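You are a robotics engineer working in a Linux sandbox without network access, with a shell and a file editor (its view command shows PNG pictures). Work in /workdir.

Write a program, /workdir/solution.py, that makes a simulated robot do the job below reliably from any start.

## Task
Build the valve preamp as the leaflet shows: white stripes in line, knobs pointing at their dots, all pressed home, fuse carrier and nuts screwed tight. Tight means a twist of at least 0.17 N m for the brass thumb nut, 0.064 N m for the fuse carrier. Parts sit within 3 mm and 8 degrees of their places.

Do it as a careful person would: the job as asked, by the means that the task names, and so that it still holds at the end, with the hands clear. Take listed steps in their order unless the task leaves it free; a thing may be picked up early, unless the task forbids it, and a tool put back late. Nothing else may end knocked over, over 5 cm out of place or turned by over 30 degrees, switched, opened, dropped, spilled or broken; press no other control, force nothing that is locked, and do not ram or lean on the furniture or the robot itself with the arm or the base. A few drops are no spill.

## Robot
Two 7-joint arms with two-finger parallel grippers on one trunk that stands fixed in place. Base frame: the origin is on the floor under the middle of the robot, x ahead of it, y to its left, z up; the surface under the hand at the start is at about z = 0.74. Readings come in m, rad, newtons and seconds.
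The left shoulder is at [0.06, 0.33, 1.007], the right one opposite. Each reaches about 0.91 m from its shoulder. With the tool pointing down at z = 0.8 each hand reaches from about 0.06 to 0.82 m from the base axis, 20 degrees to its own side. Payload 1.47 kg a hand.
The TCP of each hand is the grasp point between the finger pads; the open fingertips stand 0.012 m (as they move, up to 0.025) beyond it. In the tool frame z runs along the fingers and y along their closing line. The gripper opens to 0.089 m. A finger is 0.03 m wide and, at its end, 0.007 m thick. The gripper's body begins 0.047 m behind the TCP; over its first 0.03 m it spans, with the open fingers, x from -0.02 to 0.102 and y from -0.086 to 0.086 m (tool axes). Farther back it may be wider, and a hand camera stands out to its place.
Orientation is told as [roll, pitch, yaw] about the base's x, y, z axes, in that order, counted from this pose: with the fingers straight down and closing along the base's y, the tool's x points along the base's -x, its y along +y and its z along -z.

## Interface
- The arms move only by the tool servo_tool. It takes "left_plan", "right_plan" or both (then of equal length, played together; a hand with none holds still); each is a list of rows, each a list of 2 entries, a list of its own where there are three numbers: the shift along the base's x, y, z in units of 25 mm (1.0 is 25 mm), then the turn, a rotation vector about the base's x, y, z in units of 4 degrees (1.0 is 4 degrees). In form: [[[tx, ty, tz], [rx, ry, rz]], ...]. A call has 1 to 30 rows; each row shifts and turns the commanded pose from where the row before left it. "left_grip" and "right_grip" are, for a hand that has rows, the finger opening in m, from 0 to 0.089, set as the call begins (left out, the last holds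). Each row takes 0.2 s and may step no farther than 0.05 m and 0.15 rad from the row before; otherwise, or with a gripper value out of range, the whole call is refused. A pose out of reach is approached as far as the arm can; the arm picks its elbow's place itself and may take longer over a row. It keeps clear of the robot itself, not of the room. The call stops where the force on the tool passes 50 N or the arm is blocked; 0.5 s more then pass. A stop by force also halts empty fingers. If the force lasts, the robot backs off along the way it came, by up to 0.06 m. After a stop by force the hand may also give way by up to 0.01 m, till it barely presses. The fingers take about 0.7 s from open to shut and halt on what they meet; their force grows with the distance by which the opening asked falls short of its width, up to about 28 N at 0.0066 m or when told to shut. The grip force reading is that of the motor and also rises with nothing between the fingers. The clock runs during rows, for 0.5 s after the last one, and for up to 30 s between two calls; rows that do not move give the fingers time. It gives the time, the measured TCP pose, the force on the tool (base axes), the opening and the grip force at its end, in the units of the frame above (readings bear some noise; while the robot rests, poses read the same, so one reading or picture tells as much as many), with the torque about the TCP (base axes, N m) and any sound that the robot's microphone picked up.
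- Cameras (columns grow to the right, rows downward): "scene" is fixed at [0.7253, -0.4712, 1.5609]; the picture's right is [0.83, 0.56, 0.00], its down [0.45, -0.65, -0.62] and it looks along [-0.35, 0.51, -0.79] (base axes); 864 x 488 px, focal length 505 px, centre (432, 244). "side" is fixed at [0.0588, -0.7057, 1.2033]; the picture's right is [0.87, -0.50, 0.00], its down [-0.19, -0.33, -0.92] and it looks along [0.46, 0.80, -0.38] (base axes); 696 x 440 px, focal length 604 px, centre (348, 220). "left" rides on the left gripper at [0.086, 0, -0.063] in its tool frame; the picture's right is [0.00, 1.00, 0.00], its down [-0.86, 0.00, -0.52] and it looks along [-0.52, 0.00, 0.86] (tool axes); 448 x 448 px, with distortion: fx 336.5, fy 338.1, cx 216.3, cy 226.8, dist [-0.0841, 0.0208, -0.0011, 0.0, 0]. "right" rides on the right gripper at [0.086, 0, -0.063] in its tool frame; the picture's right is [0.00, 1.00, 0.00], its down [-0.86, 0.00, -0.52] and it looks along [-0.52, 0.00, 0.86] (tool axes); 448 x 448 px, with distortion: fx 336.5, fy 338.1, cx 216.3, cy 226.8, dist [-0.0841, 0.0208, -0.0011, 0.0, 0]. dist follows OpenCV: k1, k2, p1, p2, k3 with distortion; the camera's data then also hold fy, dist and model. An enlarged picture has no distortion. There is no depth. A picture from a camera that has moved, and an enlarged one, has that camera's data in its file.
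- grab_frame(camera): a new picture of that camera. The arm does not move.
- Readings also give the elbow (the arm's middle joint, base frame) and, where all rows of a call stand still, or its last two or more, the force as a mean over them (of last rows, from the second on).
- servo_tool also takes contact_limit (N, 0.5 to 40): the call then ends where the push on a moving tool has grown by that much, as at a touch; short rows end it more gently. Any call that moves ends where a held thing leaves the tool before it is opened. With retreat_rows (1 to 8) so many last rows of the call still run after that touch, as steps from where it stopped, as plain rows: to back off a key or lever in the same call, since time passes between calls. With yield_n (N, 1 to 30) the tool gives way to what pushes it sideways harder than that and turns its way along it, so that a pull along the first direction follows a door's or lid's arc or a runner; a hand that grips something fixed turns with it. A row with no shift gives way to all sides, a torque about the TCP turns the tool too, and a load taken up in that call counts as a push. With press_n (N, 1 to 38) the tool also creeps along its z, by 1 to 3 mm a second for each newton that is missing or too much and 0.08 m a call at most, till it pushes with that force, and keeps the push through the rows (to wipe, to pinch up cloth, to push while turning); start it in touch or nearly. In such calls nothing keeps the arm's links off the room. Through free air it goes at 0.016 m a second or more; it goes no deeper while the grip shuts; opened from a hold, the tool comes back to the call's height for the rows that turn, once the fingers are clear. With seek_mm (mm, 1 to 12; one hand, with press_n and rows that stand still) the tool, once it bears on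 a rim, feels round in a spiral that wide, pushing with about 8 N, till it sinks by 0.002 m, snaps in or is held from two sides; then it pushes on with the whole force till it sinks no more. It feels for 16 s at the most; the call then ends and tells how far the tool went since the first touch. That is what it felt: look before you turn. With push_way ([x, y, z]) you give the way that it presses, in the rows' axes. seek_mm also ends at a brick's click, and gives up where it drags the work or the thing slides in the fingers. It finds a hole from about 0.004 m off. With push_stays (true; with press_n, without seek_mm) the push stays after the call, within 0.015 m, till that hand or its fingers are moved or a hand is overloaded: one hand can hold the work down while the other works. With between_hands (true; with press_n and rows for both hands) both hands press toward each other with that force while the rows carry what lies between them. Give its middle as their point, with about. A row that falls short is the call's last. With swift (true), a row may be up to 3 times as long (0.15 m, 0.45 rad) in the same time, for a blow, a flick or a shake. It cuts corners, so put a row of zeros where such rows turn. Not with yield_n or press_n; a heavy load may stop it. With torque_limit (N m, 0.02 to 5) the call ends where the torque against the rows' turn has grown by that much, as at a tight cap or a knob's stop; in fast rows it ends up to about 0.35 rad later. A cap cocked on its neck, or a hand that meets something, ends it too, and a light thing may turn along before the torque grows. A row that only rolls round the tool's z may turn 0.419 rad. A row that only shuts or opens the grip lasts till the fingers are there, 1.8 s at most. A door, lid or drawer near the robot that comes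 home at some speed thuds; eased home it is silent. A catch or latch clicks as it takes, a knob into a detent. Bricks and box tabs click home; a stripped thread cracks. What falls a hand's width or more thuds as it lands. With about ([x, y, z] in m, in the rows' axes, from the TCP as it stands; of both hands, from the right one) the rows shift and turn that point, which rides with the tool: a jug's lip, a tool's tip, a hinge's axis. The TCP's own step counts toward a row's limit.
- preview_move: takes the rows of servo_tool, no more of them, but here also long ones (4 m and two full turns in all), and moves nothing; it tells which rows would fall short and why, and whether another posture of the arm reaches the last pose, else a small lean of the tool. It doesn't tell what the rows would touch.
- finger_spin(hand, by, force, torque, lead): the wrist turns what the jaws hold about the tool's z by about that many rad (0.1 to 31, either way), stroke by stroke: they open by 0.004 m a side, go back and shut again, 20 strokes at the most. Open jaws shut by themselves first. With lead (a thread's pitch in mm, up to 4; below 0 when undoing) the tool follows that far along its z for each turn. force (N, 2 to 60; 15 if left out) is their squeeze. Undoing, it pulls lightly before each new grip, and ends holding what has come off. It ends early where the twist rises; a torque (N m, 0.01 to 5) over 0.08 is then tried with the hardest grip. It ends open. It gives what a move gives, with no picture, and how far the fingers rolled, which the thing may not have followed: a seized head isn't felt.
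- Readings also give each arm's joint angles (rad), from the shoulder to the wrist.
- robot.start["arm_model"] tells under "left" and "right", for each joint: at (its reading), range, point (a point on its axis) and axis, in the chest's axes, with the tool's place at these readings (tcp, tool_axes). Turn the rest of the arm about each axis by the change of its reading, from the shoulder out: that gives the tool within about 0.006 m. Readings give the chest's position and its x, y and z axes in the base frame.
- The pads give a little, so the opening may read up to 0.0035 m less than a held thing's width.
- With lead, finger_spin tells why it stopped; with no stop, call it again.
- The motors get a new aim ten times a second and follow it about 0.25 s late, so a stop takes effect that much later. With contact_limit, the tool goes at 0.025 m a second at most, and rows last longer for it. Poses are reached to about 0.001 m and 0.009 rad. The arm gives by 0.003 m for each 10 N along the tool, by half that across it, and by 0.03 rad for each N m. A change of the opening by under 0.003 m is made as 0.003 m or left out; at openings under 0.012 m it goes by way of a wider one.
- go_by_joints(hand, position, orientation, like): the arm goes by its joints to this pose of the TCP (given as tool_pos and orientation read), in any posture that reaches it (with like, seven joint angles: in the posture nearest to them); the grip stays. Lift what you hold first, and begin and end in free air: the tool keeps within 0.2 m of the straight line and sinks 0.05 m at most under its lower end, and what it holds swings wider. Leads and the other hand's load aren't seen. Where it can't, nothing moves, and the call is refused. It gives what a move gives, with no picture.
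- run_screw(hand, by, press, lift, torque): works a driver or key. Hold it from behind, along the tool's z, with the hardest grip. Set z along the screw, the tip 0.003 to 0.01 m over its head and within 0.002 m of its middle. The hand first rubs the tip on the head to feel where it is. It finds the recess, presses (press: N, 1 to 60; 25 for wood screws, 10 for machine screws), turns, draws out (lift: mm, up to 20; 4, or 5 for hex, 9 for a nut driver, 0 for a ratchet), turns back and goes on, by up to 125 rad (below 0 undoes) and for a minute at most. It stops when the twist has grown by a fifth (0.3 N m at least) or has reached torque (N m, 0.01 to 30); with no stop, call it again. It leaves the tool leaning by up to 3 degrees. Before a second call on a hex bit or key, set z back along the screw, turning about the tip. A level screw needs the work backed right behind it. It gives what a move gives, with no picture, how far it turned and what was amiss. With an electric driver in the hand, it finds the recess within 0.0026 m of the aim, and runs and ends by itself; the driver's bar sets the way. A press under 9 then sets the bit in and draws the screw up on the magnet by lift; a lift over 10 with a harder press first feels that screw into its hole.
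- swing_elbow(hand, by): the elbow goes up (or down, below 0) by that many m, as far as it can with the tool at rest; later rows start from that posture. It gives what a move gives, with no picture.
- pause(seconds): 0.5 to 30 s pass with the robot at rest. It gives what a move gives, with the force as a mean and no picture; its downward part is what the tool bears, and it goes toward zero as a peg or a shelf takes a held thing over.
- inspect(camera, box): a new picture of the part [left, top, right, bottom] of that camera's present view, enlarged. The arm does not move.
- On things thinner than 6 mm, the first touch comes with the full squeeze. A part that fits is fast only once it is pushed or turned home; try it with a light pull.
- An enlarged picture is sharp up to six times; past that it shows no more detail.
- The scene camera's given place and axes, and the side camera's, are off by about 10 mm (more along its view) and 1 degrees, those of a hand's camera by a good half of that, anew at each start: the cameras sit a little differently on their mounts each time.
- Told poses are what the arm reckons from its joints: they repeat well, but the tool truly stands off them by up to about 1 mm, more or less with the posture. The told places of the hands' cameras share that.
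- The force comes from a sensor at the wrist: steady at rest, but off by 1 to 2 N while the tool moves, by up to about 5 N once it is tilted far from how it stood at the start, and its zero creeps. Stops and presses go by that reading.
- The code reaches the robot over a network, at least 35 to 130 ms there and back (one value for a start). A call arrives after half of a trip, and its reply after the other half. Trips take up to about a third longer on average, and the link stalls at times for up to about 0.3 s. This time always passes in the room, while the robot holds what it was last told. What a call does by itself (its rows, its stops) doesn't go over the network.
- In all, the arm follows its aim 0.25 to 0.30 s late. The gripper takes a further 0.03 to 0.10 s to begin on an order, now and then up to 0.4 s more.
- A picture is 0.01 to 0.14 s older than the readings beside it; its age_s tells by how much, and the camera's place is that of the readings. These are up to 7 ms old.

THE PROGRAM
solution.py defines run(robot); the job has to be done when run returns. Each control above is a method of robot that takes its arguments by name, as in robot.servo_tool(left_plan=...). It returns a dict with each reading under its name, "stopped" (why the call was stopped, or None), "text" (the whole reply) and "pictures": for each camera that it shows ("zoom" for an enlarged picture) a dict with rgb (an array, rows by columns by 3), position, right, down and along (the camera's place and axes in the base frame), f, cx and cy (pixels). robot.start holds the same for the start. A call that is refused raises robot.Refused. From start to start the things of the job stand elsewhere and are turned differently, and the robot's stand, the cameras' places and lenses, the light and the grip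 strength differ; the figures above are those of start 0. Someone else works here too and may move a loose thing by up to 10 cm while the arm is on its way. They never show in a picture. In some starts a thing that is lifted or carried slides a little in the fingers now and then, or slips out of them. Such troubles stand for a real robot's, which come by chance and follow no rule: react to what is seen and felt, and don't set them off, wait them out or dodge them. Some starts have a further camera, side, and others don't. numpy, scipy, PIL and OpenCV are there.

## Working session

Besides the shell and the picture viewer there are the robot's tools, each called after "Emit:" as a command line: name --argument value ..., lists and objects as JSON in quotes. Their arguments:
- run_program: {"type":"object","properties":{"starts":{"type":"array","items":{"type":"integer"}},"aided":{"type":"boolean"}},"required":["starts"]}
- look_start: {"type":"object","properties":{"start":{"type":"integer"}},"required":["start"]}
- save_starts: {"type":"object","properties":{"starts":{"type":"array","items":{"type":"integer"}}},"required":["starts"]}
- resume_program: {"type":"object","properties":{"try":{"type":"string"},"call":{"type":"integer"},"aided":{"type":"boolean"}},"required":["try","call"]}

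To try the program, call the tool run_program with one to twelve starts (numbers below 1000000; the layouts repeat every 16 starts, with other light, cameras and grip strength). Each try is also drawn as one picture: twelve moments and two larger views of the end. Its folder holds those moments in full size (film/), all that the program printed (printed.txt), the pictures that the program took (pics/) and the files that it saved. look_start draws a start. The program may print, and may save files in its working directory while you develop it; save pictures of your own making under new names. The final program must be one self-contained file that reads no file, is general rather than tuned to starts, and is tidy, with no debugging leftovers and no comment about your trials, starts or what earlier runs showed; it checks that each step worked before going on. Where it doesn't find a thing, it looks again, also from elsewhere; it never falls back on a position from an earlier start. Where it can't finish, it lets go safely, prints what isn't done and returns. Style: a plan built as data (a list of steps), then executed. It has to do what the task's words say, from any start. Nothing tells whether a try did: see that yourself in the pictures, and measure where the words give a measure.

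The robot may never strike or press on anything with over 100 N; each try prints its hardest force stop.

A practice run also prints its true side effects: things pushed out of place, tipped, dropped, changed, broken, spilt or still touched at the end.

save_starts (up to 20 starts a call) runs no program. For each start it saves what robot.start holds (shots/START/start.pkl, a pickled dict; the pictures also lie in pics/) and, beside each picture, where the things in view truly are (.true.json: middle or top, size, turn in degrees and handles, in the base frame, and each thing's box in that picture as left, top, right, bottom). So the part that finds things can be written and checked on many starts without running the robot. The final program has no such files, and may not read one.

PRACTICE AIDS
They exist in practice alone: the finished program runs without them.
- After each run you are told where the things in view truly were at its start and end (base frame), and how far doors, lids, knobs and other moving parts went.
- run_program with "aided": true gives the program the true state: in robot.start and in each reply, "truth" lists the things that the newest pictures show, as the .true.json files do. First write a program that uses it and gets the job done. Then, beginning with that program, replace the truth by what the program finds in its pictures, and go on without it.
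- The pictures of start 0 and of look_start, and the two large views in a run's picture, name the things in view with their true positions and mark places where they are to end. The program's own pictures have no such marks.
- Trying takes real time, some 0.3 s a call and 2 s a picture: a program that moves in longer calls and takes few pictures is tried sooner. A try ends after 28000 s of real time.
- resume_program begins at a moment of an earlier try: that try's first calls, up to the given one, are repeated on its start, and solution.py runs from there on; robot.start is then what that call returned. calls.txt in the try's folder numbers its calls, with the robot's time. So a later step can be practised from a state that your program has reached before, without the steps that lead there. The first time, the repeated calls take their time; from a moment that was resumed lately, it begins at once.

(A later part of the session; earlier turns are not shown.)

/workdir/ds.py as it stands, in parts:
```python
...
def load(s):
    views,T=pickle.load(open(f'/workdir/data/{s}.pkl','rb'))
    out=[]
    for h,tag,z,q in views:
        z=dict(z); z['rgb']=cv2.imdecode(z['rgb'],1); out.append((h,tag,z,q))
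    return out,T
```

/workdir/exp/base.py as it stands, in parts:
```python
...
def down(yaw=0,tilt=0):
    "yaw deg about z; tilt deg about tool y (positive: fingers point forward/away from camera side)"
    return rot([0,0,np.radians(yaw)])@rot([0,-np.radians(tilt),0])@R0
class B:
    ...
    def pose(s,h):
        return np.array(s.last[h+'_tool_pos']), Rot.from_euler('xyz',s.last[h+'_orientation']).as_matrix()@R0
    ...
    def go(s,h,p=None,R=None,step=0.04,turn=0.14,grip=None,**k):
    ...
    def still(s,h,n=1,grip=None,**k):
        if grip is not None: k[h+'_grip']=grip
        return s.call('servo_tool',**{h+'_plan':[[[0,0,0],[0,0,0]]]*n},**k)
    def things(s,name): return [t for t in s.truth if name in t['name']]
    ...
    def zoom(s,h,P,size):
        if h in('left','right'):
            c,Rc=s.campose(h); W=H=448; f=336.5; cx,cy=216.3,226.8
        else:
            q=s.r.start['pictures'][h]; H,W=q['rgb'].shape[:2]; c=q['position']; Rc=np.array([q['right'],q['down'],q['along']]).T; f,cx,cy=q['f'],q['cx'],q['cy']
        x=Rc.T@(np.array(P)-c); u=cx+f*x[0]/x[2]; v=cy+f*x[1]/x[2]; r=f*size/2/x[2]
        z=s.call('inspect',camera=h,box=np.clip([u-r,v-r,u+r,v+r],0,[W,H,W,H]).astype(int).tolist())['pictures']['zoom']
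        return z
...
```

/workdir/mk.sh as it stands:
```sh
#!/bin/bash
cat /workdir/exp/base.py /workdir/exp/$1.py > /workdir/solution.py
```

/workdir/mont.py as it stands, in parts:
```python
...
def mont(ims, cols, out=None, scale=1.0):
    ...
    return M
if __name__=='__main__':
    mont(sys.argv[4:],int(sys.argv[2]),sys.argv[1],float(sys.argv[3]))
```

```bash
cd /workdir; mkdir -p dev; cat > dev/core.py <<'E'
import numpy as np, cv2
from scipy.spatial.transform import Rotation as Rot
def rot(v): return cv2.Rodrigues(np.asarray(v,float))[0]
def frame(R=np.eye(3),p=(0,0,0)):
    T=np.eye(4); T[:3,:3]=R; T[:3,3]=p; return T
def inv(T): return frame(T[:3,:3].T,-T[:3,:3].T@T[:3,3])
def apply(T,P): return np.asarray(P)@T[:3,:3].T+T[:3,3]
def flat(x,y,z,yaw): return frame(rot([0,0,yaw]),(x,y,z))
def twist(v): return frame(rot(v[3:]),v[:3])
class View:
    def __init__(s,z,hand,off=0.5):
        s.rgb=z['rgb']; s.hand=hand; s.f=z['f']; s.c=np.array([z['cx'],z['cy']])-off
        R=np.array([z['right'],z['down'],z['along']]).T; u,_,vt=np.linalg.svd(R)
        s.told=frame(u@vt,z['position']); s.T=s.told
        s.img=cv2.GaussianBlur(np.sqrt(s.rgb.astype(np.float32)/255+0.01),(0,0),0.8)
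    def project(s,P,T=None):
        T=s.T if T is None else T
        X=(P-T[:3,3])@T[:3,:3]
        return X[...,:2]/X[...,2:]*s.f+s.c
    def sample(s,uv,img=None):
        uv=uv.astype(np.float32)
        return cv2.remap(s.img if img is None else img,uv[...,0],uv[...,1],cv2.INTER_LINEAR,borderMode=cv2.BORDER_REPLICATE)
def circle(x,y,z,r,n=32):
    a=np.arange(n)*2*np.pi/n
    return np.c_[x+r*np.cos(a),y+r*np.sin(a),np.full(n,z)], np.c_[-np.sin(a),np.cos(a),0*a]
def line(a,b,n=10):
    a,b=np.array(a,float),np.array(b,float); t=(np.arange(n)+.5)[:,None]/n
    return a+(b-a)*t, np.tile((b-a)/np.linalg.norm(b-a),(n,1))
def fit(views,geom,x0,prior,sched,verbose=False):
    """geom(x,view,x_ref)->(uv, uv2) of edge points and points ahead on the tangent."""
    x=np.array(x0,float); W0=1/np.array(prior,float)**2; n=len(x)
    for sig in sched:
        Js=[];Gs=[]
        L=3*sig+1.5; step=max(0.5,sig/3); s=np.arange(-L,L+1e-6,step)
        for v in views:
            g=geom(v,x)
            uv,uv2=g(x); t=uv2-uv; nn=np.c_[-t[:,1],t[:,0]]; nn/=np.linalg.norm(nn,axis=1)[:,None]+1e-12
            H,Wd=v.rgb.shape[:2]; ok=(uv>3).all(1)&(uv[:,0]<Wd-4)&(uv[:,1]<H-4)
            if ok.sum()<1: continue
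            J=np.stack([((g(x+np.eye(n)[k]*1e-5)[0]-uv)*nn).sum(1)/1e-5 for k in range(n)],1)[ok]
            uv,nn=uv[ok],nn[ok]
            q=uv[:,None]+nn[:,None]*s[None,:,None]; h=max(0.7,step)
            G=np.linalg.norm(v.sample(q+nn[:,None]*h)-v.sample(q-nn[:,None]*h),axis=2)
            Js.append(J);Gs.append(G)
        J=np.vstack(Js);G=np.vstack(Gs)
        G=(G/(G.max(1,keepdims=True)+0.03))**3
        d=np.zeros(n)
        for it in range(8):
            m=J@d; K=np.exp(-0.5*((s[None]-m[:,None])/sig)**2); w=G*K; sw=w.sum(1)+1e-9
            tgt=(w*s).sum(1)/sw; sw*=step/1.5; c=sw/(sw+0.1)
            A=(J.T*c)@J/sig**2/4+np.diag(W0); d=np.linalg.solve(A,(J.T*c)@tgt/sig**2/4+W0*(np.array(x0)-x))
        x+=d
        if verbose: print(sig,len(J),'conf %.2f'%c.mean(),'rms %.2f'%np.sqrt((c*(tgt-J@d)**2).sum()/c.sum()))
    return x,c.mean()
def rectify(v,T,xr,yr,z,res):
    xs=np.arange(xr[0],xr[1],res); ys=np.arange(yr[1],yr[0],-res)
    X,Y=np.meshgrid(xs,ys); P=apply(T,np.stack([X,Y,0*X+z],-1))
    uv=v.project(P).astype(np.float32)
    return cv2.remap(v.rgb,uv[...,0],uv[...,1],cv2.INTER_CUBIC)
E
cat > dev/m1.py <<'E'
import sys; sys.path[:0]=['/workdir','/workdir/dev']
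from core import *; from ds import load; from mont import mont
V,T=load(5); ch=T[0]; Tc=flat(*ch['centre'][:2],0.752,np.radians(ch['yaw']))
vs=[View(z,h) for h,t,z,q in V if t=='cal']
ims=[rectify(v,Tc,(-.16,.16),(-.11,.11),0.04,0.0005)[...,::-1].copy() for v in vs[:1]+vs[5:9:1]+vs[9:]]
for im in ims:
    for k in range(0,640,40): cv2.line(im,(k,0),(k,6),(0,255,255),1)
    for k in range(20,440,40): cv2.line(im,(0,k),(6,k),(0,255,255),1)
    cv2.drawMarker(im,(320,220),(0,0,255))
mont(ims,2,'/workdir/v/a.png')
E
python3 dev/m1.py
```

```text
(no output)
```

View /workdir/v/a.png

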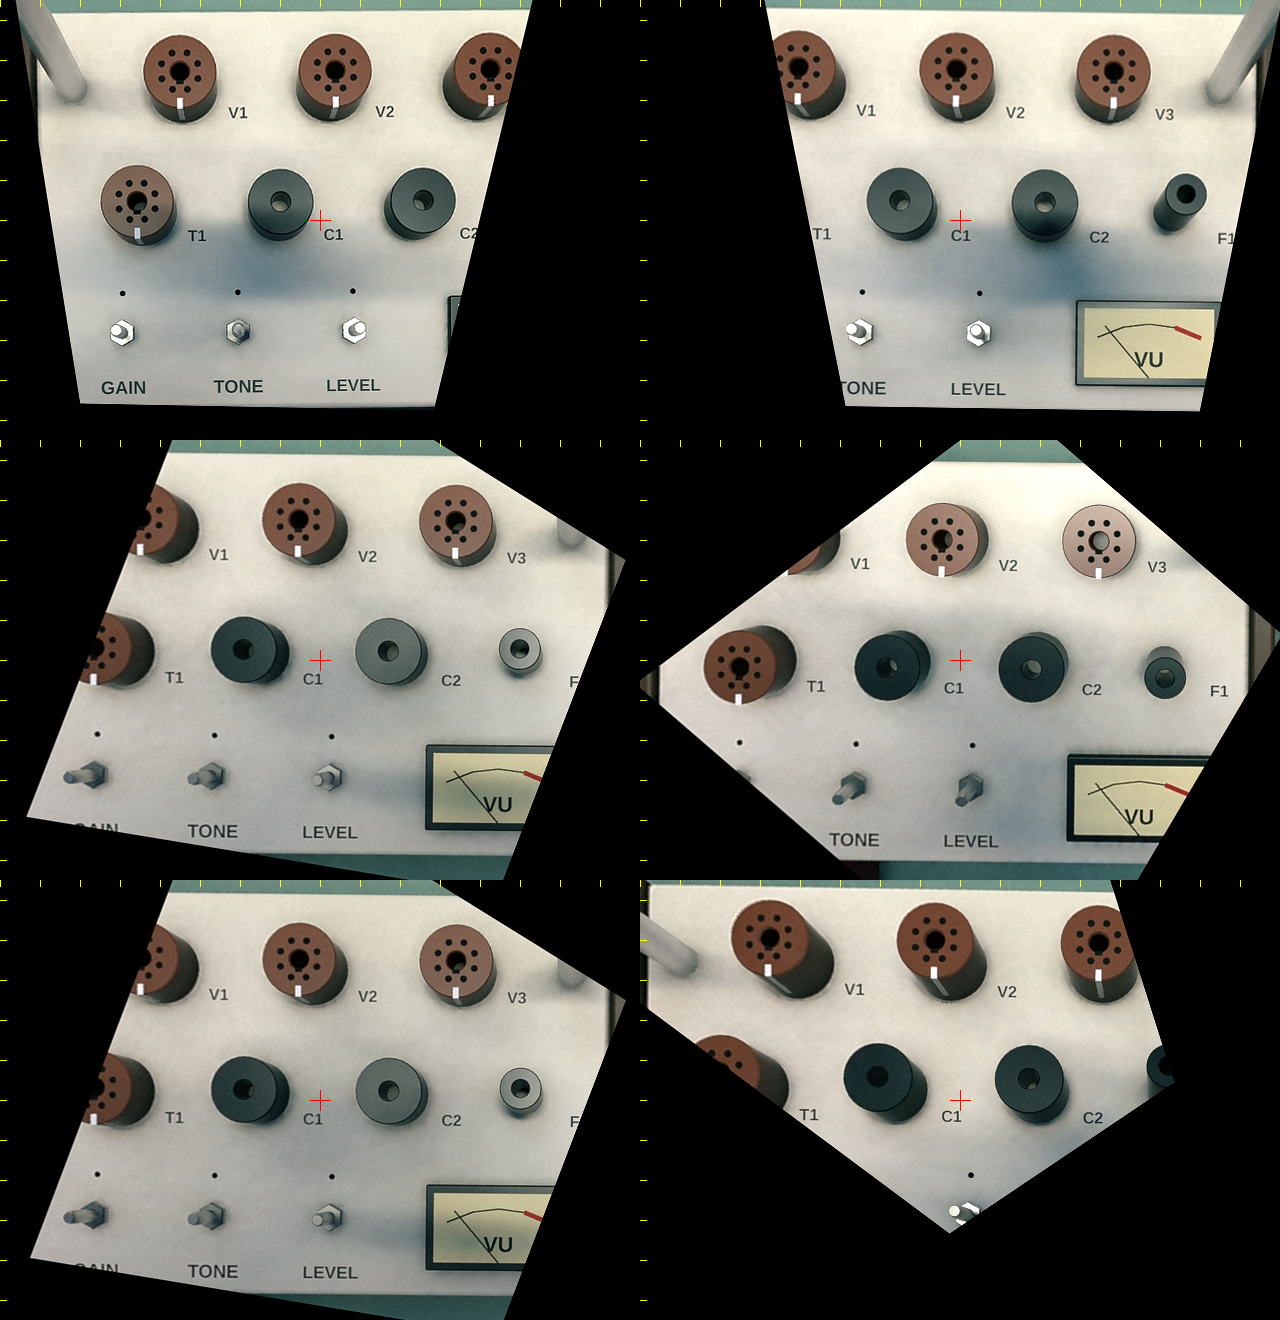

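```bash
cd /workdir; cat > dev/m2.py <<'E'
import sys; sys.path[:0]=['/workdir','/workdir/dev']
from core import *; from ds import load; from mont import mont
D0=dict(v1=-.07,v2=0,v3=.07,vy=.06,vz=.064,vr=.0165,t1=-.09,c1=-.025,c2=.04,f1=.10,cy=.003,cz=.064,cr=.015,fz=.074,fr=.009,fh=.004,ch=.0045,
 d1=-.10,d2=-.045,d3=.01,dy=-.036,pz=.05,dr=.0013,pr=.00875,phr=.0014,ux0=.05,ux1=.12,uy0=-.035,uy1=-.076,uz=.053,ub=.0035,ey=.095)
K=list(D0)
def model(d,fine):
    L=[]
    for x,y in ((d['v1'],d['vy']),(d['v2'],d['vy']),(d['v3'],d['vy']),(d['t1'],d['cy'])):
        L.append(circle(x,y,d['vz'],d['vr'],24))
        if fine:
            for k in range(8):
                a=(k+.5)*np.pi/4; L.append(circle(x+d['pr']*np.cos(a),y+d['pr']*np.sin(a),d['vz'],d['phr'],6))
    for x in (d['c1'],d['c2']):
        L.append(circle(x,d['cy'],d['cz'],d['cr'],24))
        if fine: L.append(circle(x,d['cy'],d['cz'],d['ch'],12))
    L.append(circle(d['f1'],d['cy'],d['fz'],d['fr'],16))
    if fine:
        L.append(circle(d['f1'],d['cy'],d['fz'],d['fh'],12))
        for k in '123': L.append(circle(d['d'+k],d['dy'],d['pz'],d['dr'],12))
    b=d['ub']; c=[(d['ux0']+b,d['uy0']-b,d['uz']),(d['ux1']-b,d['uy0']-b,d['uz']),(d['ux1']-b,d['uy1']+b,d['uz']),(d['ux0']+b,d['uy1']+b,d['uz'])]
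    for i in range(4): L.append(line(c[i],c[(i+1)%4],10))
    for sy in(1,-1): L.append(line((-.12,sy*d['ey'],d['pz']),(.12,sy*d['ey'],d['pz']),12))
    return np.vstack([l[0] for l in L]),np.vstack([l[1] for l in L])
def solve(s,D,free,off=0.5):
    V,T=load(s); ch=T[0]
    vs=[View(z,h,off) for h,t,z,q in V if t=='cal']
    def mk(fine):
        P0=model(D,fine)
        def geom(v,xr):
            def g(x):
                P,t=model({k:D[k]+x[16+i] for i,k in enumerate(K)},fine) if len(x)>16 else P0
                Tc=flat(*x[:4]); o=4 if v.hand=='left' else 10; Tv=v.told@twist(x[o:o+6])
                return v.project(apply(Tc,P),Tv),v.project(apply(Tc,P+t*1e-4),Tv)
            return g
        return geom
    x0=np.r_[ch['centre'][:2],.752,np.radians(ch['yaw']),np.zeros(12)]
    pr=np.r_[.002,.002,.0002,.02,[.005]*3,[.01]*3,[.005]*3,[.01]*3]
    x,c=fit(vs,mk(False),x0,pr,[16,12,9,6,4,3])
    if free:
        x=np.r_[x,np.zeros(len(K))]; pr=np.r_[pr,[.002]*len(K)]; pr[16+K.index('v2')]=1e-6; pr[16+K.index('ub')]=1e-6
    x,c=fit(vs,mk(False),x,pr,[3,2])
    x,c=fit(vs,mk(True),x,pr,[2.5,2,1.5,1,1])
    return x,c,vs,x0
if __name__=='__main__':
    np.set_printoptions(precision=2,suppress=True,linewidth=200)
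    D=dict(D0)
    for rnd in range(2):
        R=[]
        for s in (1,5,7,8,11,13):
            x,c,vs,x0=solve(s,D,True); R.append(x[16:]); print(s,'%.2f'%c,(x[:16]-x0)*1000)
        R=np.array(R); m=np.median(R,0)
        for i,k in enumerate(K): D[k]+=m[i]
        print(' '.join('%s=%.2f(%.2f)'%(k,D[k]*1000,R[:,i].std()*1000) for i,k in enumerate(K)))
    ims=[]
    for v in vs[:6]:
        P,t=model({k:D[k] for k in K},True); o=4 if v.hand=='left' else 10
        im=v.rgb[...,::-1].copy()
        for u in v.project(apply(flat(*x[:4]),P),v.told@twist(x[o:o+6])): cv2.circle(im,tuple(np.round(u).astype(int)),0,(0,255,0))
        ims.append(im)
    mont(ims,3,'/workdir/v/a.png')
E
time python3 dev/m2.py
```

```text
1 0.83 [-0.31  1.    0.11  2.11  2.63  3.56  8.55  3.21  3.34  6.19  2.94 -2.71 -6.08 -7.    7.49  3.91]
5 0.84 [  0.41  -1.24   0.02  11.26   4.48   1.74   2.61  14.55  -7.29  -4.27   0.49  -2.8    5.59  -3.65   5.18 -21.69]
7 0.83 [  1.3   -0.38  -0.04  14.09   2.68  -2.51   3.46   4.76  -5.42 -12.84   4.51  -2.89   0.19   1.72  -4.29  -2.63]
8 0.83 [-2.39 -0.68  0.22 -3.97  1.79  2.45 -8.9   1.45  0.66 -4.09 -4.9  -2.15 -9.28  7.39 -0.27 -0.12]
11 0.83 [ -1.78  -0.76   0.16   7.08   0.62   5.55  11.24  -1.9    7.2   -1.99  -0.64   1.37  -0.08 -11.54  -2.13 -12.27]
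13 0.74 [  0.84  -2.71   0.04  -2.92   0.1   -4.47   2.52 -17.2  -10.19  -7.17  -9.86   0.48   4.21   7.41   7.22   3.4 ]
v1=-69.70(0.73) v2=-0.00(0.00) v3=69.65(0.69) vy=58.11(0.91) vz=64.97(1.63) vr=16.22(0.17) t1=-89.69(1.02) c1=-24.95(0.38) c2=39.71(0.37) f1=99.34(0.99) cy=0.35(0.86) cz=62.81(1.62) cr=14.68(0.17) fz=74.27(1.22) fr=8.83(0.10) fh=4.04(0.13) ch=4.65(0.07) d1=-99.49(0.55) d2=-44.93(0.36) d3=10.13(0.40) dy=-37.21(0.77) pz=50.76(1.78) dr=0.00(0.43) pr=8.70(0.08) phr=1.41(0.05) ux0=50.84(0.51) ux1=125.17(1.48) uy0=-37.89(1.09) uy1=-80.78(1.46) uz=52.50(1.71) ub=3.50(0.00) ey=94.02(1.09)
1 0.84 [-0.26  1.    0.01  2.15  2.64  3.44  8.52  2.89  3.35  6.27  3.02 -2.68 -6.14 -6.82  7.18  3.8 ]
5 0.84 [  0.42  -1.24  -0.07  11.37   4.52   1.56   2.63  13.99  -7.41  -4.23   0.52  -2.84   5.61  -3.68   5.05 -21.81]
7 0.83 [  1.37  -0.38  -0.16  14.16   2.68  -2.6    3.44   4.53  -5.37 -12.85   4.58  -2.92   0.13   1.7   -4.54  -2.75]
8 0.83 [-0.16 -0.79  0.11 -4.01  1.91  2.54 -9.03  1.73  0.24 -4.36 -4.81 -1.95 -9.36  8.05 -0.51 -0.09]
11 0.83 [ -1.04  -0.67   0.1    7.28   0.51   5.36  11.29  -2.26   7.73  -1.95  -0.57   1.59  -0.2  -10.68  -2.2  -12.26]
13 0.74 [  0.9   -2.7   -0.04  -2.92   0.12  -4.74   2.59 -17.98 -10.26  -7.    -9.78   0.31   4.2    6.9    6.96   3.1 ]
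v1=-69.72(0.73) v2=-0.00(0.00) v3=69.67(0.68) vy=57.99(0.58) vz=65.02(1.63) vr=16.23(0.17) t1=-89.72(1.01) c1=-24.96(0.38) c2=39.72(0.37) f1=99.36(0.98) cy=0.21(0.10) cz=62.83(1.64) cr=14.68(0.17) fz=74.28(1.25) fr=8.83(0.10) fh=4.05(0.13) ch=4.65(0.07) d1=-99.42(0.47) d2=-44.70(0.31) d3=10.15(0.35) dy=-37.29(0.53) pz=50.48(1.54) dr=0.00(0.00) pr=8.70(0.08) phr=1.41(0.05) ux0=50.85(0.51) ux1=126.08(1.45) uy0=-38.19(0.54) uy1=-81.69(1.30) uz=52.48(1.72) ub=3.50(0.00) ey=93.74(0.74)
real	1m23.701s
user	1m33.070s
sys	0m0.171s
```

```bash
cd /workdir; cat > dev/m3.py <<'E'
import sys; sys.path[:0]=['/workdir','/workdir/dev']
from m2 import *
D=dict(v1=-.07,v2=0,v3=.07,vy=.058,vz=.064,vr=.0163,t1=-.09,c1=-.025,c2=.04,f1=.10,cy=.0,cz=.062,cr=.0148,fz=.074,fr=.009,fh=.0041,ch=.0047,
 d1=-.10,d2=-.045,d3=.01,dy=-.0375,pz=.05,dr=.0014,pr=.00875,phr=.0014,ux0=.0505,ux1=.1275,uy0=-.0385,uy1=-.0825,uz=.052,ub=.0035,ey=.095)
P0=model(D,False);P1=model(D,True)
dP=np.stack([(model({**D,k:D[k]+1e-3},True)[0]-P1[0])*1e3 for k in K],-1)
np.set_printoptions(precision=2,suppress=True,linewidth=220)
R=[]
for s in range(16):
    V,T=load(s); ch=T[0]
    vs=[View(z,h) for h,t,z,q in V if t in('cal','survey0.0','survey0.19')]
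    def mk(PP):
        def geom(v,xr):
            P,t=PP; o=4 if v.hand=='left' else 10
            X=apply(inv(v.told)@flat(*xr[:4]),P); un=X[:,:2]/X[:,2:]
            ok=~((un[:,1]>0.12)&(np.abs(un[:,0])>0.25))
            def g(x):
                Q=P[ok]+(dP[ok]@x[19:] if len(x)>19 else 0)
                Tc=flat(*x[:4]); Tv=v.told@twist(x[o:o+6]); k=x[16+(o>4)]
                f=lambda Z:(v.project(apply(Tc,Z),Tv)-v.c)*(1+k)+v.c+x[18]*100
                return f(Q),f(Q+t[ok]*1e-4)
            return g
        return geom
    x0=np.r_[ch['centre'][:2],.752,np.radians(ch['yaw']),np.zeros(15)]
    pr=np.r_[.002,.002,.005,.02,[.006]*3,[.01]*3,[.006]*3,[.01]*3,1e-6,1e-6,1e-6]
    x,c=fit(vs,mk(P0),x0,pr,[20,16,12,9,6,4,3,2])
    pr[16:19]=.01
    x,c=fit(vs,mk(P1),x,pr,[2.5,2,1.5,1,1]); print(s,'%.2f'%c,(x-x0)*1000)
    pr[16:19]=1e-6; pr[:4]=1e-5
    x=np.r_[x,np.zeros(len(K))]; pr=np.r_[pr,[.002]*len(K)]
    for k in ('v1','v2','v3','ub','vz','vy','dr'): pr[19+K.index(k)]=1e-6
    x,c=fit(vs,mk(P1),x,pr,[1.5,1,1]); R.append(x[19:])
R=np.array(R); m=np.median(R,0)
print(' '.join('%s=%.2f(%.2f)'%(k,(D[k]+m[i])*1000,R[:,i].std()*1000) for i,k in enumerate(K)))
E
time python3 dev/m3.py
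```

```text
0 0.78 [  0.01  -1.12  -0.18  -6.83   2.96  -3.38   7.9  -11.48   9.6    7.96  -0.17   0.3    2.42  -2.3   -7.03  -7.49  -0.18   2.3    1.1 ]
1 0.78 [ 0.14  0.71 -0.4   5.49  0.91  1.75  7.26 -3.58 14.33  6.48  2.49 -2.43 -9.62 -5.99 10.21  3.46 -1.3   4.9  15.23]
2 0.80 [  0.2    0.46  -0.54  -3.9   -2.84  -7.06  -7.55  -2.34   0.05   2.73   3.48  -0.16   1.    -1.57   1.83  -4.99  -3.38 -13.75  -3.64]
3 0.77 [ -0.14   0.07  -1.46  -7.79   1.39   1.24  -0.31 -18.23  -0.45   4.66   0.64  -4.55   7.64  10.89 -13.63   1.65  -0.63   2.76   4.86]
4 0.79 [ 0.14 -0.56 -0.09 -5.52 -5.79 -4.41 -0.22  0.68  1.02  0.15 -6.95  0.42 -7.55 -8.44 -5.04  0.87 -2.32  5.99  2.59]
5 0.80 [  0.61  -1.3    0.13   9.28   3.98   2.36   3.71  17.84  -7.69  -1.48   0.2   -2.     5.3    0.5    3.94 -18.26  -4.75   1.79  -9.55]
6 0.78 [-0.6   0.75  0.42 -2.38  2.7   6.41 -0.97  5.66 -4.36  3.11 -6.09 -2.91 -7.41 -5.13 -1.23 -3.06 -1.3   0.2   3.5 ]
7 0.79 [ 1.48 -0.27 -1.19 11.61  2.67 -3.43  3.05  4.06 -7.15 -9.71  5.13 -4.44 -0.07 -1.48 -8.61  0.16  1.18  0.11 -8.89]
8 0.79 [  0.33  -0.67   1.1   -6.34   0.97   3.07  -9.15   7.14   1.79  -0.17  -4.22  -2.28 -10.39  10.12  -6.2    0.97  -2.99   0.01 -13.49]
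9 0.79 [-1.2   0.62 -0.02 -7.25  0.79  0.11 10.69 -1.19  2.37  1.11  2.94 -2.36  7.48 -7.7  -5.73  1.58 -4.27 -2.09  2.02]
10 0.75 [-0.4  -0.59 -0.18 -2.86  2.27  4.93 12.32  6.07 -3.04  0.53  5.46  4.73 -5.34 10.09 -1.37 -6.39 -4.   -5.94 -5.31]
11 0.78 [  0.19  -0.73  -0.1    5.65   1.04   3.99   9.94  -4.27   7.13   0.34  -0.55   0.21  -2.73 -13.08  -4.38  -9.39  -1.11   2.63  -0.27]
12 0.79 [ -0.32  -0.21   0.32   7.63   0.12   3.43   1.5   -0.38   0.41   1.89   1.68  -3.12   4.29   4.93 -17.83  13.11  -1.61  -0.35 -12.41]
13 0.68 [ 1.12 -1.51  0.68 -6.61 -1.87  0.29  2.4  -2.27 -2.28 -1.93 -5.78  0.18  5.3  -1.65 -5.02  2.06  4.26  2.3   2.17]
14 0.80 [ -1.09   0.22  -0.77  -5.77 -10.23  -3.24  -1.89  -8.94  -9.98   0.38  -2.25   2.13 -13.54  -2.12  -1.9    0.64  -0.54  -1.2   -5.64]
15 0.79 [ 0.05  0.05  0.47 -7.11 -2.39  0.34 -3.17  2.84  9.48  2.43  0.44  0.34 -2.63 -4.6  -6.22  2.17 -3.27 -2.99 -5.58]
v1=-70.00(0.00) v2=-0.00(0.00) v3=70.00(0.00) vy=58.00(0.00) vz=64.00(0.00) vr=16.29(0.03) t1=-90.03(0.09) c1=-25.00(0.07) c2=39.95(0.06) f1=99.93(0.12) cy=0.07(0.04) cz=61.89(0.15) cr=14.72(0.03) fz=73.56(0.33) fr=8.84(0.04) fh=3.95(0.12) ch=4.61(0.07) d1=-100.06(0.12) d2=-45.08(0.09) d3=9.95(0.09) dy=-38.92(0.14) pz=49.67(0.21) dr=1.40(0.00) pr=8.75(0.01) phr=1.34(0.08) ux0=51.11(0.15) ux1=126.75(0.46) uy0=-38.40(0.14) uy1=-81.80(0.67) uz=51.90(0.31) ub=3.50(0.00) ey=94.25(0.21)
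real	0m46.853s
user	1m1.495s
sys	0m0.341s
```

```bash
cd /workdir
cat > exp/e3.py <<'E'
def run(robot):
    b=B(robot); b.verbose=False
    c=np.array(robot.start['pictures']['side']['position'])
    P=np.array([0.45,-0.15,1.13]); d=P-c; az=np.degrees(np.arctan2(d[1],d[0])); out=[]
    b.go('left',[0.4,0.45,1.1])
    for yaw,w in ((az-180,0.089),(az-180,0.03),(az-90,0.03),(az,0.0)):
        b.go('right',P,down(yaw),grip=w); b.still('right',3)
        z=b.zoom('side',P+[0,0,0.075],0.22); out.append((z,b.pose('right'),b.last['right_grip_width']))
    z=b.zoom('side',P+[0,0,0.15],0.5); out.append((z,b.pose('right'),b.last['right_grip_width']))
    pickle.dump(out,open('g.pkl','wb'))
    # probe finger thickness against the chassis's right cheek
    ch=b.things('chassis')[0]; print(ch)
    b.go('right',[0.45,-0.3,1.1],down(0))
    b.go('right',[0.30,-0.28,0.80],down(90),grip=0.0)
    return
E
./mk.sh e3
```

```text
(no output)
```

Emit:
run_program --starts '[0]' --aided true

```text
start 0: the program ran to its end; ended at 24 s after 16 calls; force stops 0; side effects: none; picture: runs/008_start0/film.png
truly, at the start (base frame, m): preamp chassis middle [0.475, 0.115, 0.834], turned 82.0 degrees; black valve guard middle [0.478, -0.236, 0.766], turned 3.0 degrees; small valve middle [0.408, 0.341, 0.791], turned -87.0 degrees; small valve middle [0.548, 0.348, 0.791], turned -87.0 degrees; large valve middle [0.478, 0.345, 0.799], turned -87.0 degrees; red input transformer middle [0.478, 0.45, 0.769], turned -111.0 degrees; blue capacitor middle [0.431, -0.098, 0.793], turned -87.0 degrees; screening can middle [0.635, 0.403, 0.771], turned 138.0 degrees; brass thumb nut middle [0.331, 0.383, 0.76], turned -72.0 degrees; blue capacitor middle [0.501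, -0.095, 0.793], turned -87.0 degrees; screening can middle [0.617, 0.481, 0.771], turned -155.0 degrees; brass thumb nut middle [0.357, 0.467, 0.76], turned 148.0 degrees; fuse carrier middle [0.31, -0.106, 0.762], turned -163.0 degrees; red pointer knob middle [0.449, -0.175, 0.761], turned -158.0 degrees; blue pointer knob middle [0.54, -0.144, 0.761], turned -175.0 degrees; yellow pointer knob middle [0.349, -0.145, 0.761], turned -120.0 degrees
truly, at the end (base frame, m): preamp chassis middle [0.475, 0.115, 0.834], turned 82.0 degrees; black valve guard middle [0.478, -0.236, 0.766], turned 3.0 degrees; small valve middle [0.408, 0.341, 0.791], turned -87.0 degrees; small valve middle [0.548, 0.348, 0.791], turned -87.0 degrees; large valve middle [0.478, 0.345, 0.799], turned -87.0 degrees; red input transformer middle [0.478, 0.45, 0.769], turned -111.0 degrees; blue capacitor middle [0.431, -0.098, 0.793], turned -87.0 degrees; screening can middle [0.635, 0.403, 0.771], turned 138.0 degrees; brass thumb nut middle [0.331, 0.383, 0.76], turned -72.0 degrees; blue capacitor middle [0.501, -0.095, 0.793], turned -87.0 degrees; screening can middle [0.617, 0.481, 0.771], turned -155.0 degrees; brass thumb nut middle [0.357, 0.467, 0.76], turned 148.0 degrees; fuse carrier middle [0.31, -0.106, 0.762], turned -163.0 degrees; red pointer knob middle [0.449, -0.175, 0.761], turned -158.0 degrees; blue pointer knob middle [0.54, -0.144, 0.761], turned -175.0 degrees; yellow pointer knob middle [0.349, -0.145, 0.761], turned -120.0 degrees
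{'name': 'preamp chassis', 'centre': [0.475, 0.115, 0.834], 'size': [0.304, 0.194, 0.165], 'yaw': 82.0, 'tilt': 0, 'foot_top_z': [0.752, 0.917]}
```

```bash
cd /workdir; cat > last.sh <<'E'
ls -d /workdir/runs/* | sort | tail -1
E
chmod +x last.sh; python3 - <<'E'
import sys,pickle,subprocess; sys.path[:0]=['/workdir/dev']
from core import *; from mont import mont
d=subprocess.getoutput('./last.sh'); out=pickle.load(open(d+'/g.pkl','rb')); ims=[]
for k,(z,(p,R),w) in enumerate(out):
    v=View(z,'s'); v.rgb=(255*(v.rgb/255.)**0.45).astype(np.uint8)
    a=R[:,1] if k!=2 else R[:,0]
    T=frame(np.c_[a,-R[:,2],np.cross(a,-R[:,2])],p)
    if k<4: im=rectify(v,T,(-.11,.11),(-.04,.18),0,0.0004)[...,::-1].copy(); st=25
    else: im=rectify(v,T,(-.22,.22),(-.04,.40),0,0.0008)[...,::-1].copy(); st=25
    for i in range(0,550,st):
        for j in range(0,550,st): cv2.circle(im,(i,j),1,(0,255,255))
    cv2.drawMarker(im,(275,450 if k<4 else 500),(0,0,255)); ims.append(im); print(w)
mont(ims,3,'v/a.png')
E
```

```text
0.0887
0.0296
0.0296
0.0
0.0
```

View /workdir/v/a.png

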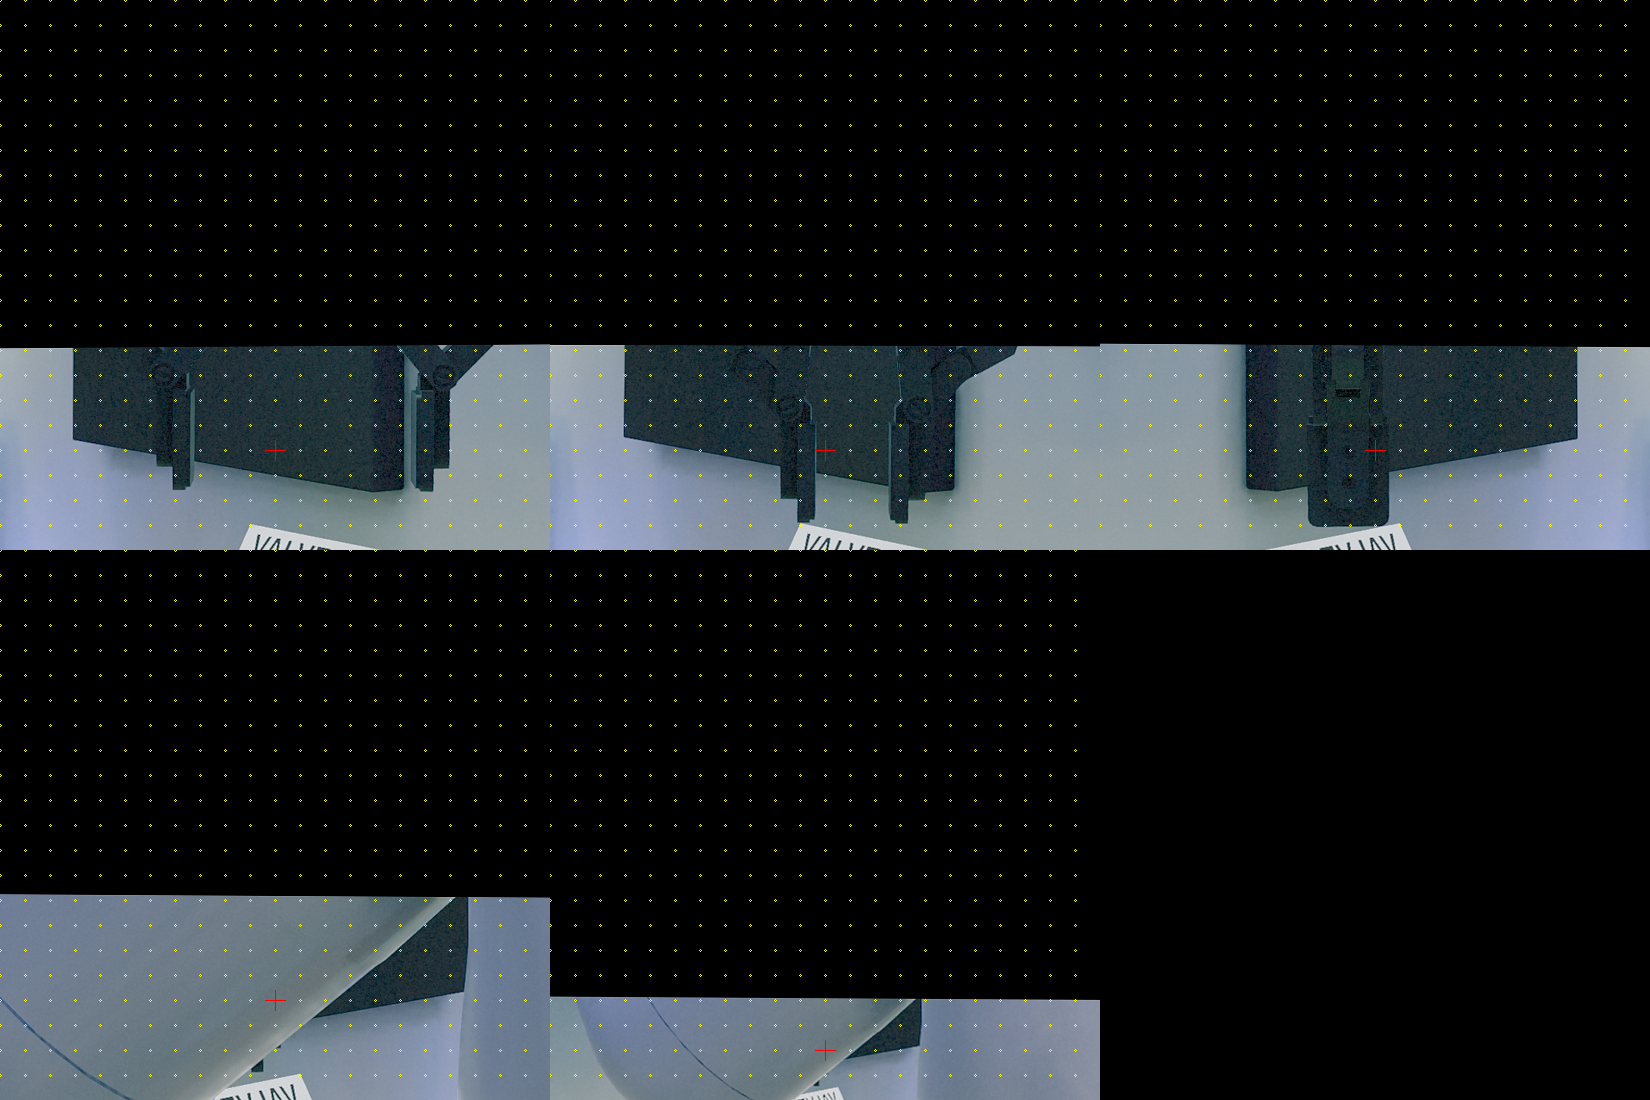

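```bash
cd /workdir; cat > exp/e3.py <<'E'
def run(robot):
    b=B(robot); b.verbose=False
    c=np.array(robot.start['pictures']['side']['position'])
    P=np.array([0.42,-0.36,0.90]); d=P+[0,0,.07]-c; az=np.degrees(np.arctan2(d[1],d[0])); el=np.degrees(np.arctan2(-d[2],np.hypot(*d[:2]))); out=[]
    b.go('left',[0.4,0.45,1.1]); b.go('right',P+[0,0,.1])
    for yaw,w in ((180,0.089),(180,0.03),(90,0.03),(180,0.0)):
        R=down(az,-el*0.9)@rot([0,0,np.radians(yaw)])
        if yaw==180 and w>0.05: b.go('right',P,down(az,-el*0.9)@rot([0,0,np.radians(90)]))
        b.go('right',P,R,grip=w); b.still('right',3); print(b.last['right_joint angles'])
        z=b.zoom('side',P-R[:,2]*0.075,0.22); out.append((z,b.pose('right'),b.last['right_grip_width']))
    z=b.zoom('side',P-R[:,2]*0.15,0.5); out.append((z,b.pose('right'),b.last['right_grip_width']))
    pickle.dump(out,open('g.pkl','wb'))
    ch=b.things('chassis')[0]; C=np.array(ch['centre']); a=np.radians(ch['yaw']); X=np.array([np.cos(a),np.sin(a),0]); Y=np.array([-X[1],X[0],0])
    b.go('right',[0.42,-0.3,1.0],down(-60)); R=down(ch['yaw']-180)
    Q=C+Y*0.12-X*0.03; b.go('right',[Q[0],Q[1],1.0],R)
    for tip in (0.004,0.008,0.012,0.02,0.03,0.04):
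        Q[2]=0.802-tip+0.0245; b.go('right',Q+Y*0.01,R)
        r=b.go('right',Q-Y*0.025,R,step=0.001,contact_limit=2)
        p,_=b.pose('right'); print('tip depth',tip,'dist',(p-C)@Y-0.095,r['right_contact_force'],r['right_wrist_torque'])
        b.go('right',Q+Y*0.01,R)
E
./mk.sh e3
```

```text
(no output)
```

Emit:
run_program --starts '[0]' --aided true

```text
start 0: the program ran to its end; ended at 74 s after 36 calls; force stops 0; side effects: none; picture: runs/009_start0/film.png
truly, at the start (base frame, m): preamp chassis middle [0.475, 0.115, 0.834], turned 82.0 degrees; black valve guard middle [0.478, -0.236, 0.766], turned 3.0 degrees; small valve middle [0.408, 0.341, 0.791], turned -87.0 degrees; small valve middle [0.548, 0.348, 0.791], turned -87.0 degrees; large valve middle [0.478, 0.345, 0.799], turned -87.0 degrees; red input transformer middle [0.478, 0.45, 0.769], turned -111.0 degrees; blue capacitor middle [0.431, -0.098, 0.793], turned -87.0 degrees; screening can middle [0.635, 0.403, 0.771], turned 138.0 degrees; brass thumb nut middle [0.331, 0.383, 0.76], turned -72.0 degrees; blue capacitor middle [0.501, -0.095, 0.793], turned -87.0 degrees; screening can middle [0.617, 0.481, 0.771], turned -155.0 degrees; brass thumb nut middle [0.357, 0.467, 0.76], turned 148.0 degrees; fuse carrier middle [0.31, -0.106, 0.762], turned -163.0 degrees; red pointer knob middle [0.449, -0.175, 0.761], turned -158.0 degrees; blue pointer knob middle [0.54, -0.144, 0.761], turned -175.0 degrees; yellow pointer knob middle [0.349, -0.145, 0.761], turned -120.0 degrees
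truly, at the end (base frame, m): preamp chassis middle [0.475, 0.115, 0.834], turned 82.0 degrees; black valve guard middle [0.478, -0.236, 0.766], turned 3.0 degrees; small valve middle [0.408, 0.341, 0.791], turned -87.0 degrees; small valve middle [0.548, 0.348, 0.791], turned -87.0 degrees; large valve middle [0.478, 0.345, 0.799], turned -87.0 degrees; red input transformer middle [0.478, 0.45, 0.769], turned -111.0 degrees; blue capacitor middle [0.431, -0.098, 0.793], turned -87.0 degrees; screening can middle [0.635, 0.403, 0.771], turned 138.0 degrees; brass thumb nut middle [0.331, 0.383, 0.76], turned -72.0 degrees; blue capacitor middle [0.501, -0.095, 0.793], turned -87.0 degrees; screening can middle [0.617, 0.481, 0.771], turned -155.0 degrees; brass thumb nut middle [0.357, 0.467, 0.76], turned 148.0 degrees; fuse carrier middle [0.31, -0.106, 0.762], turned -163.0 degrees; red pointer knob middle [0.449, -0.175, 0.761], turned -158.0 degrees; blue pointer knob middle [0.54, -0.144, 0.761], turned -175.0 degrees; yellow pointer knob middle [0.349, -0.145, 0.761], turned -120.0 degrees
[0.826, -0.058, -0.749, 2.272, -0.297, 1.239, -0.545]
[0.824, -0.056, -0.749, 2.272, -0.3, 1.239, -0.532]
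[0.822, -0.054, -0.747, 2.271, -0.297, 1.237, -2.11]
[0.731, -0.051, -0.66, 2.271, -0.29, 1.236, -0.543]
STOPPED stopped in row 30 (right hand): the force on the tool changed by as much as was asked; the commanded pose now lies on the row's line, as far along as the tool got
tip depth 0.004 dist 0.007173713813990373 [-1.0, 0.2, -0.2] [0.01, -0.06, -0.01]
STOPPED stopped in row 30 (right hand): the force on the tool changed by as much as was asked; the commanded pose now lies on the row's line, as far along as the tool got
tip depth 0.008 dist 0.007356244481440566 [-0.9, 0.0, 0.0] [0.02, -0.03, -0.01]
STOPPED stopped in row 24 (right hand): the force on the tool changed by as much as was asked; the commanded pose now lies on the row's line, as far along as the tool got
tip depth 0.012 dist 0.013478777925138075 [-1.3, 0.2, -0.1] [0.02, -0.08, -0.01]
STOPPED stopped in row 25 (right hand): the force on the tool changed by as much as was asked; the commanded pose now lies on the row's line, as far along as the tool got
tip depth 0.02 dist 0.013398485336966234 [-1.0, 0.0, 0.0] [0.02, -0.06, 0.0]
STOPPED stopped in row 25 (right hand): the force on the tool changed by as much as was asked; the commanded pose now lies on the row's line, as far along as the tool got
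tip depth 0.03 dist 0.013709483067684741 [-0.7, 0.6, 0.4] [-0.06, -0.05, 0.0]
STOPPED stopped in row 24 (right hand): the force on the tool changed by as much as was asked; the commanded pose now lies on the row's line, as far along as the tool got
tip depth 0.04 dist 0.013704666159078366 [-0.7, 0.4, 0.2] [-0.03, -0.07, 0.0]
```

```bash
cd /workdir; python3 - <<'E'
import sys,pickle,subprocess; sys.path[:0]=['/workdir/dev']
from core import *; from mont import mont
d=subprocess.getoutput('./last.sh'); out=pickle.load(open(d+'/g.pkl','rb')); ims=[]
for k,(z,(p,R),w) in enumerate(out):
    v=View(z,'s'); v.rgb=(255*(v.rgb/255.)**0.5).astype(np.uint8)
    a=R[:,1] if k!=2 else R[:,0]
    T=frame(np.c_[a,-R[:,2],np.cross(a,-R[:,2])],p)
    if k<4: im=rectify(v,T,(-.11,.11),(-.04,.18),0,0.0004)[...,::-1].copy(); st=25
    else: im=rectify(v,T,(-.22,.22),(-.04,.40),0,0.0008)[...,::-1].copy(); st=25
    for i in range(0,550,st):
        for j in range(0,550,st): cv2.circle(im,(i,j),1,(0,255,255))
    cv2.drawMarker(im,(275,450 if k<4 else 500),(0,0,255)); ims.append(im)
mont(ims,3,'v/a.png')
E
```

```text
(no output)
```

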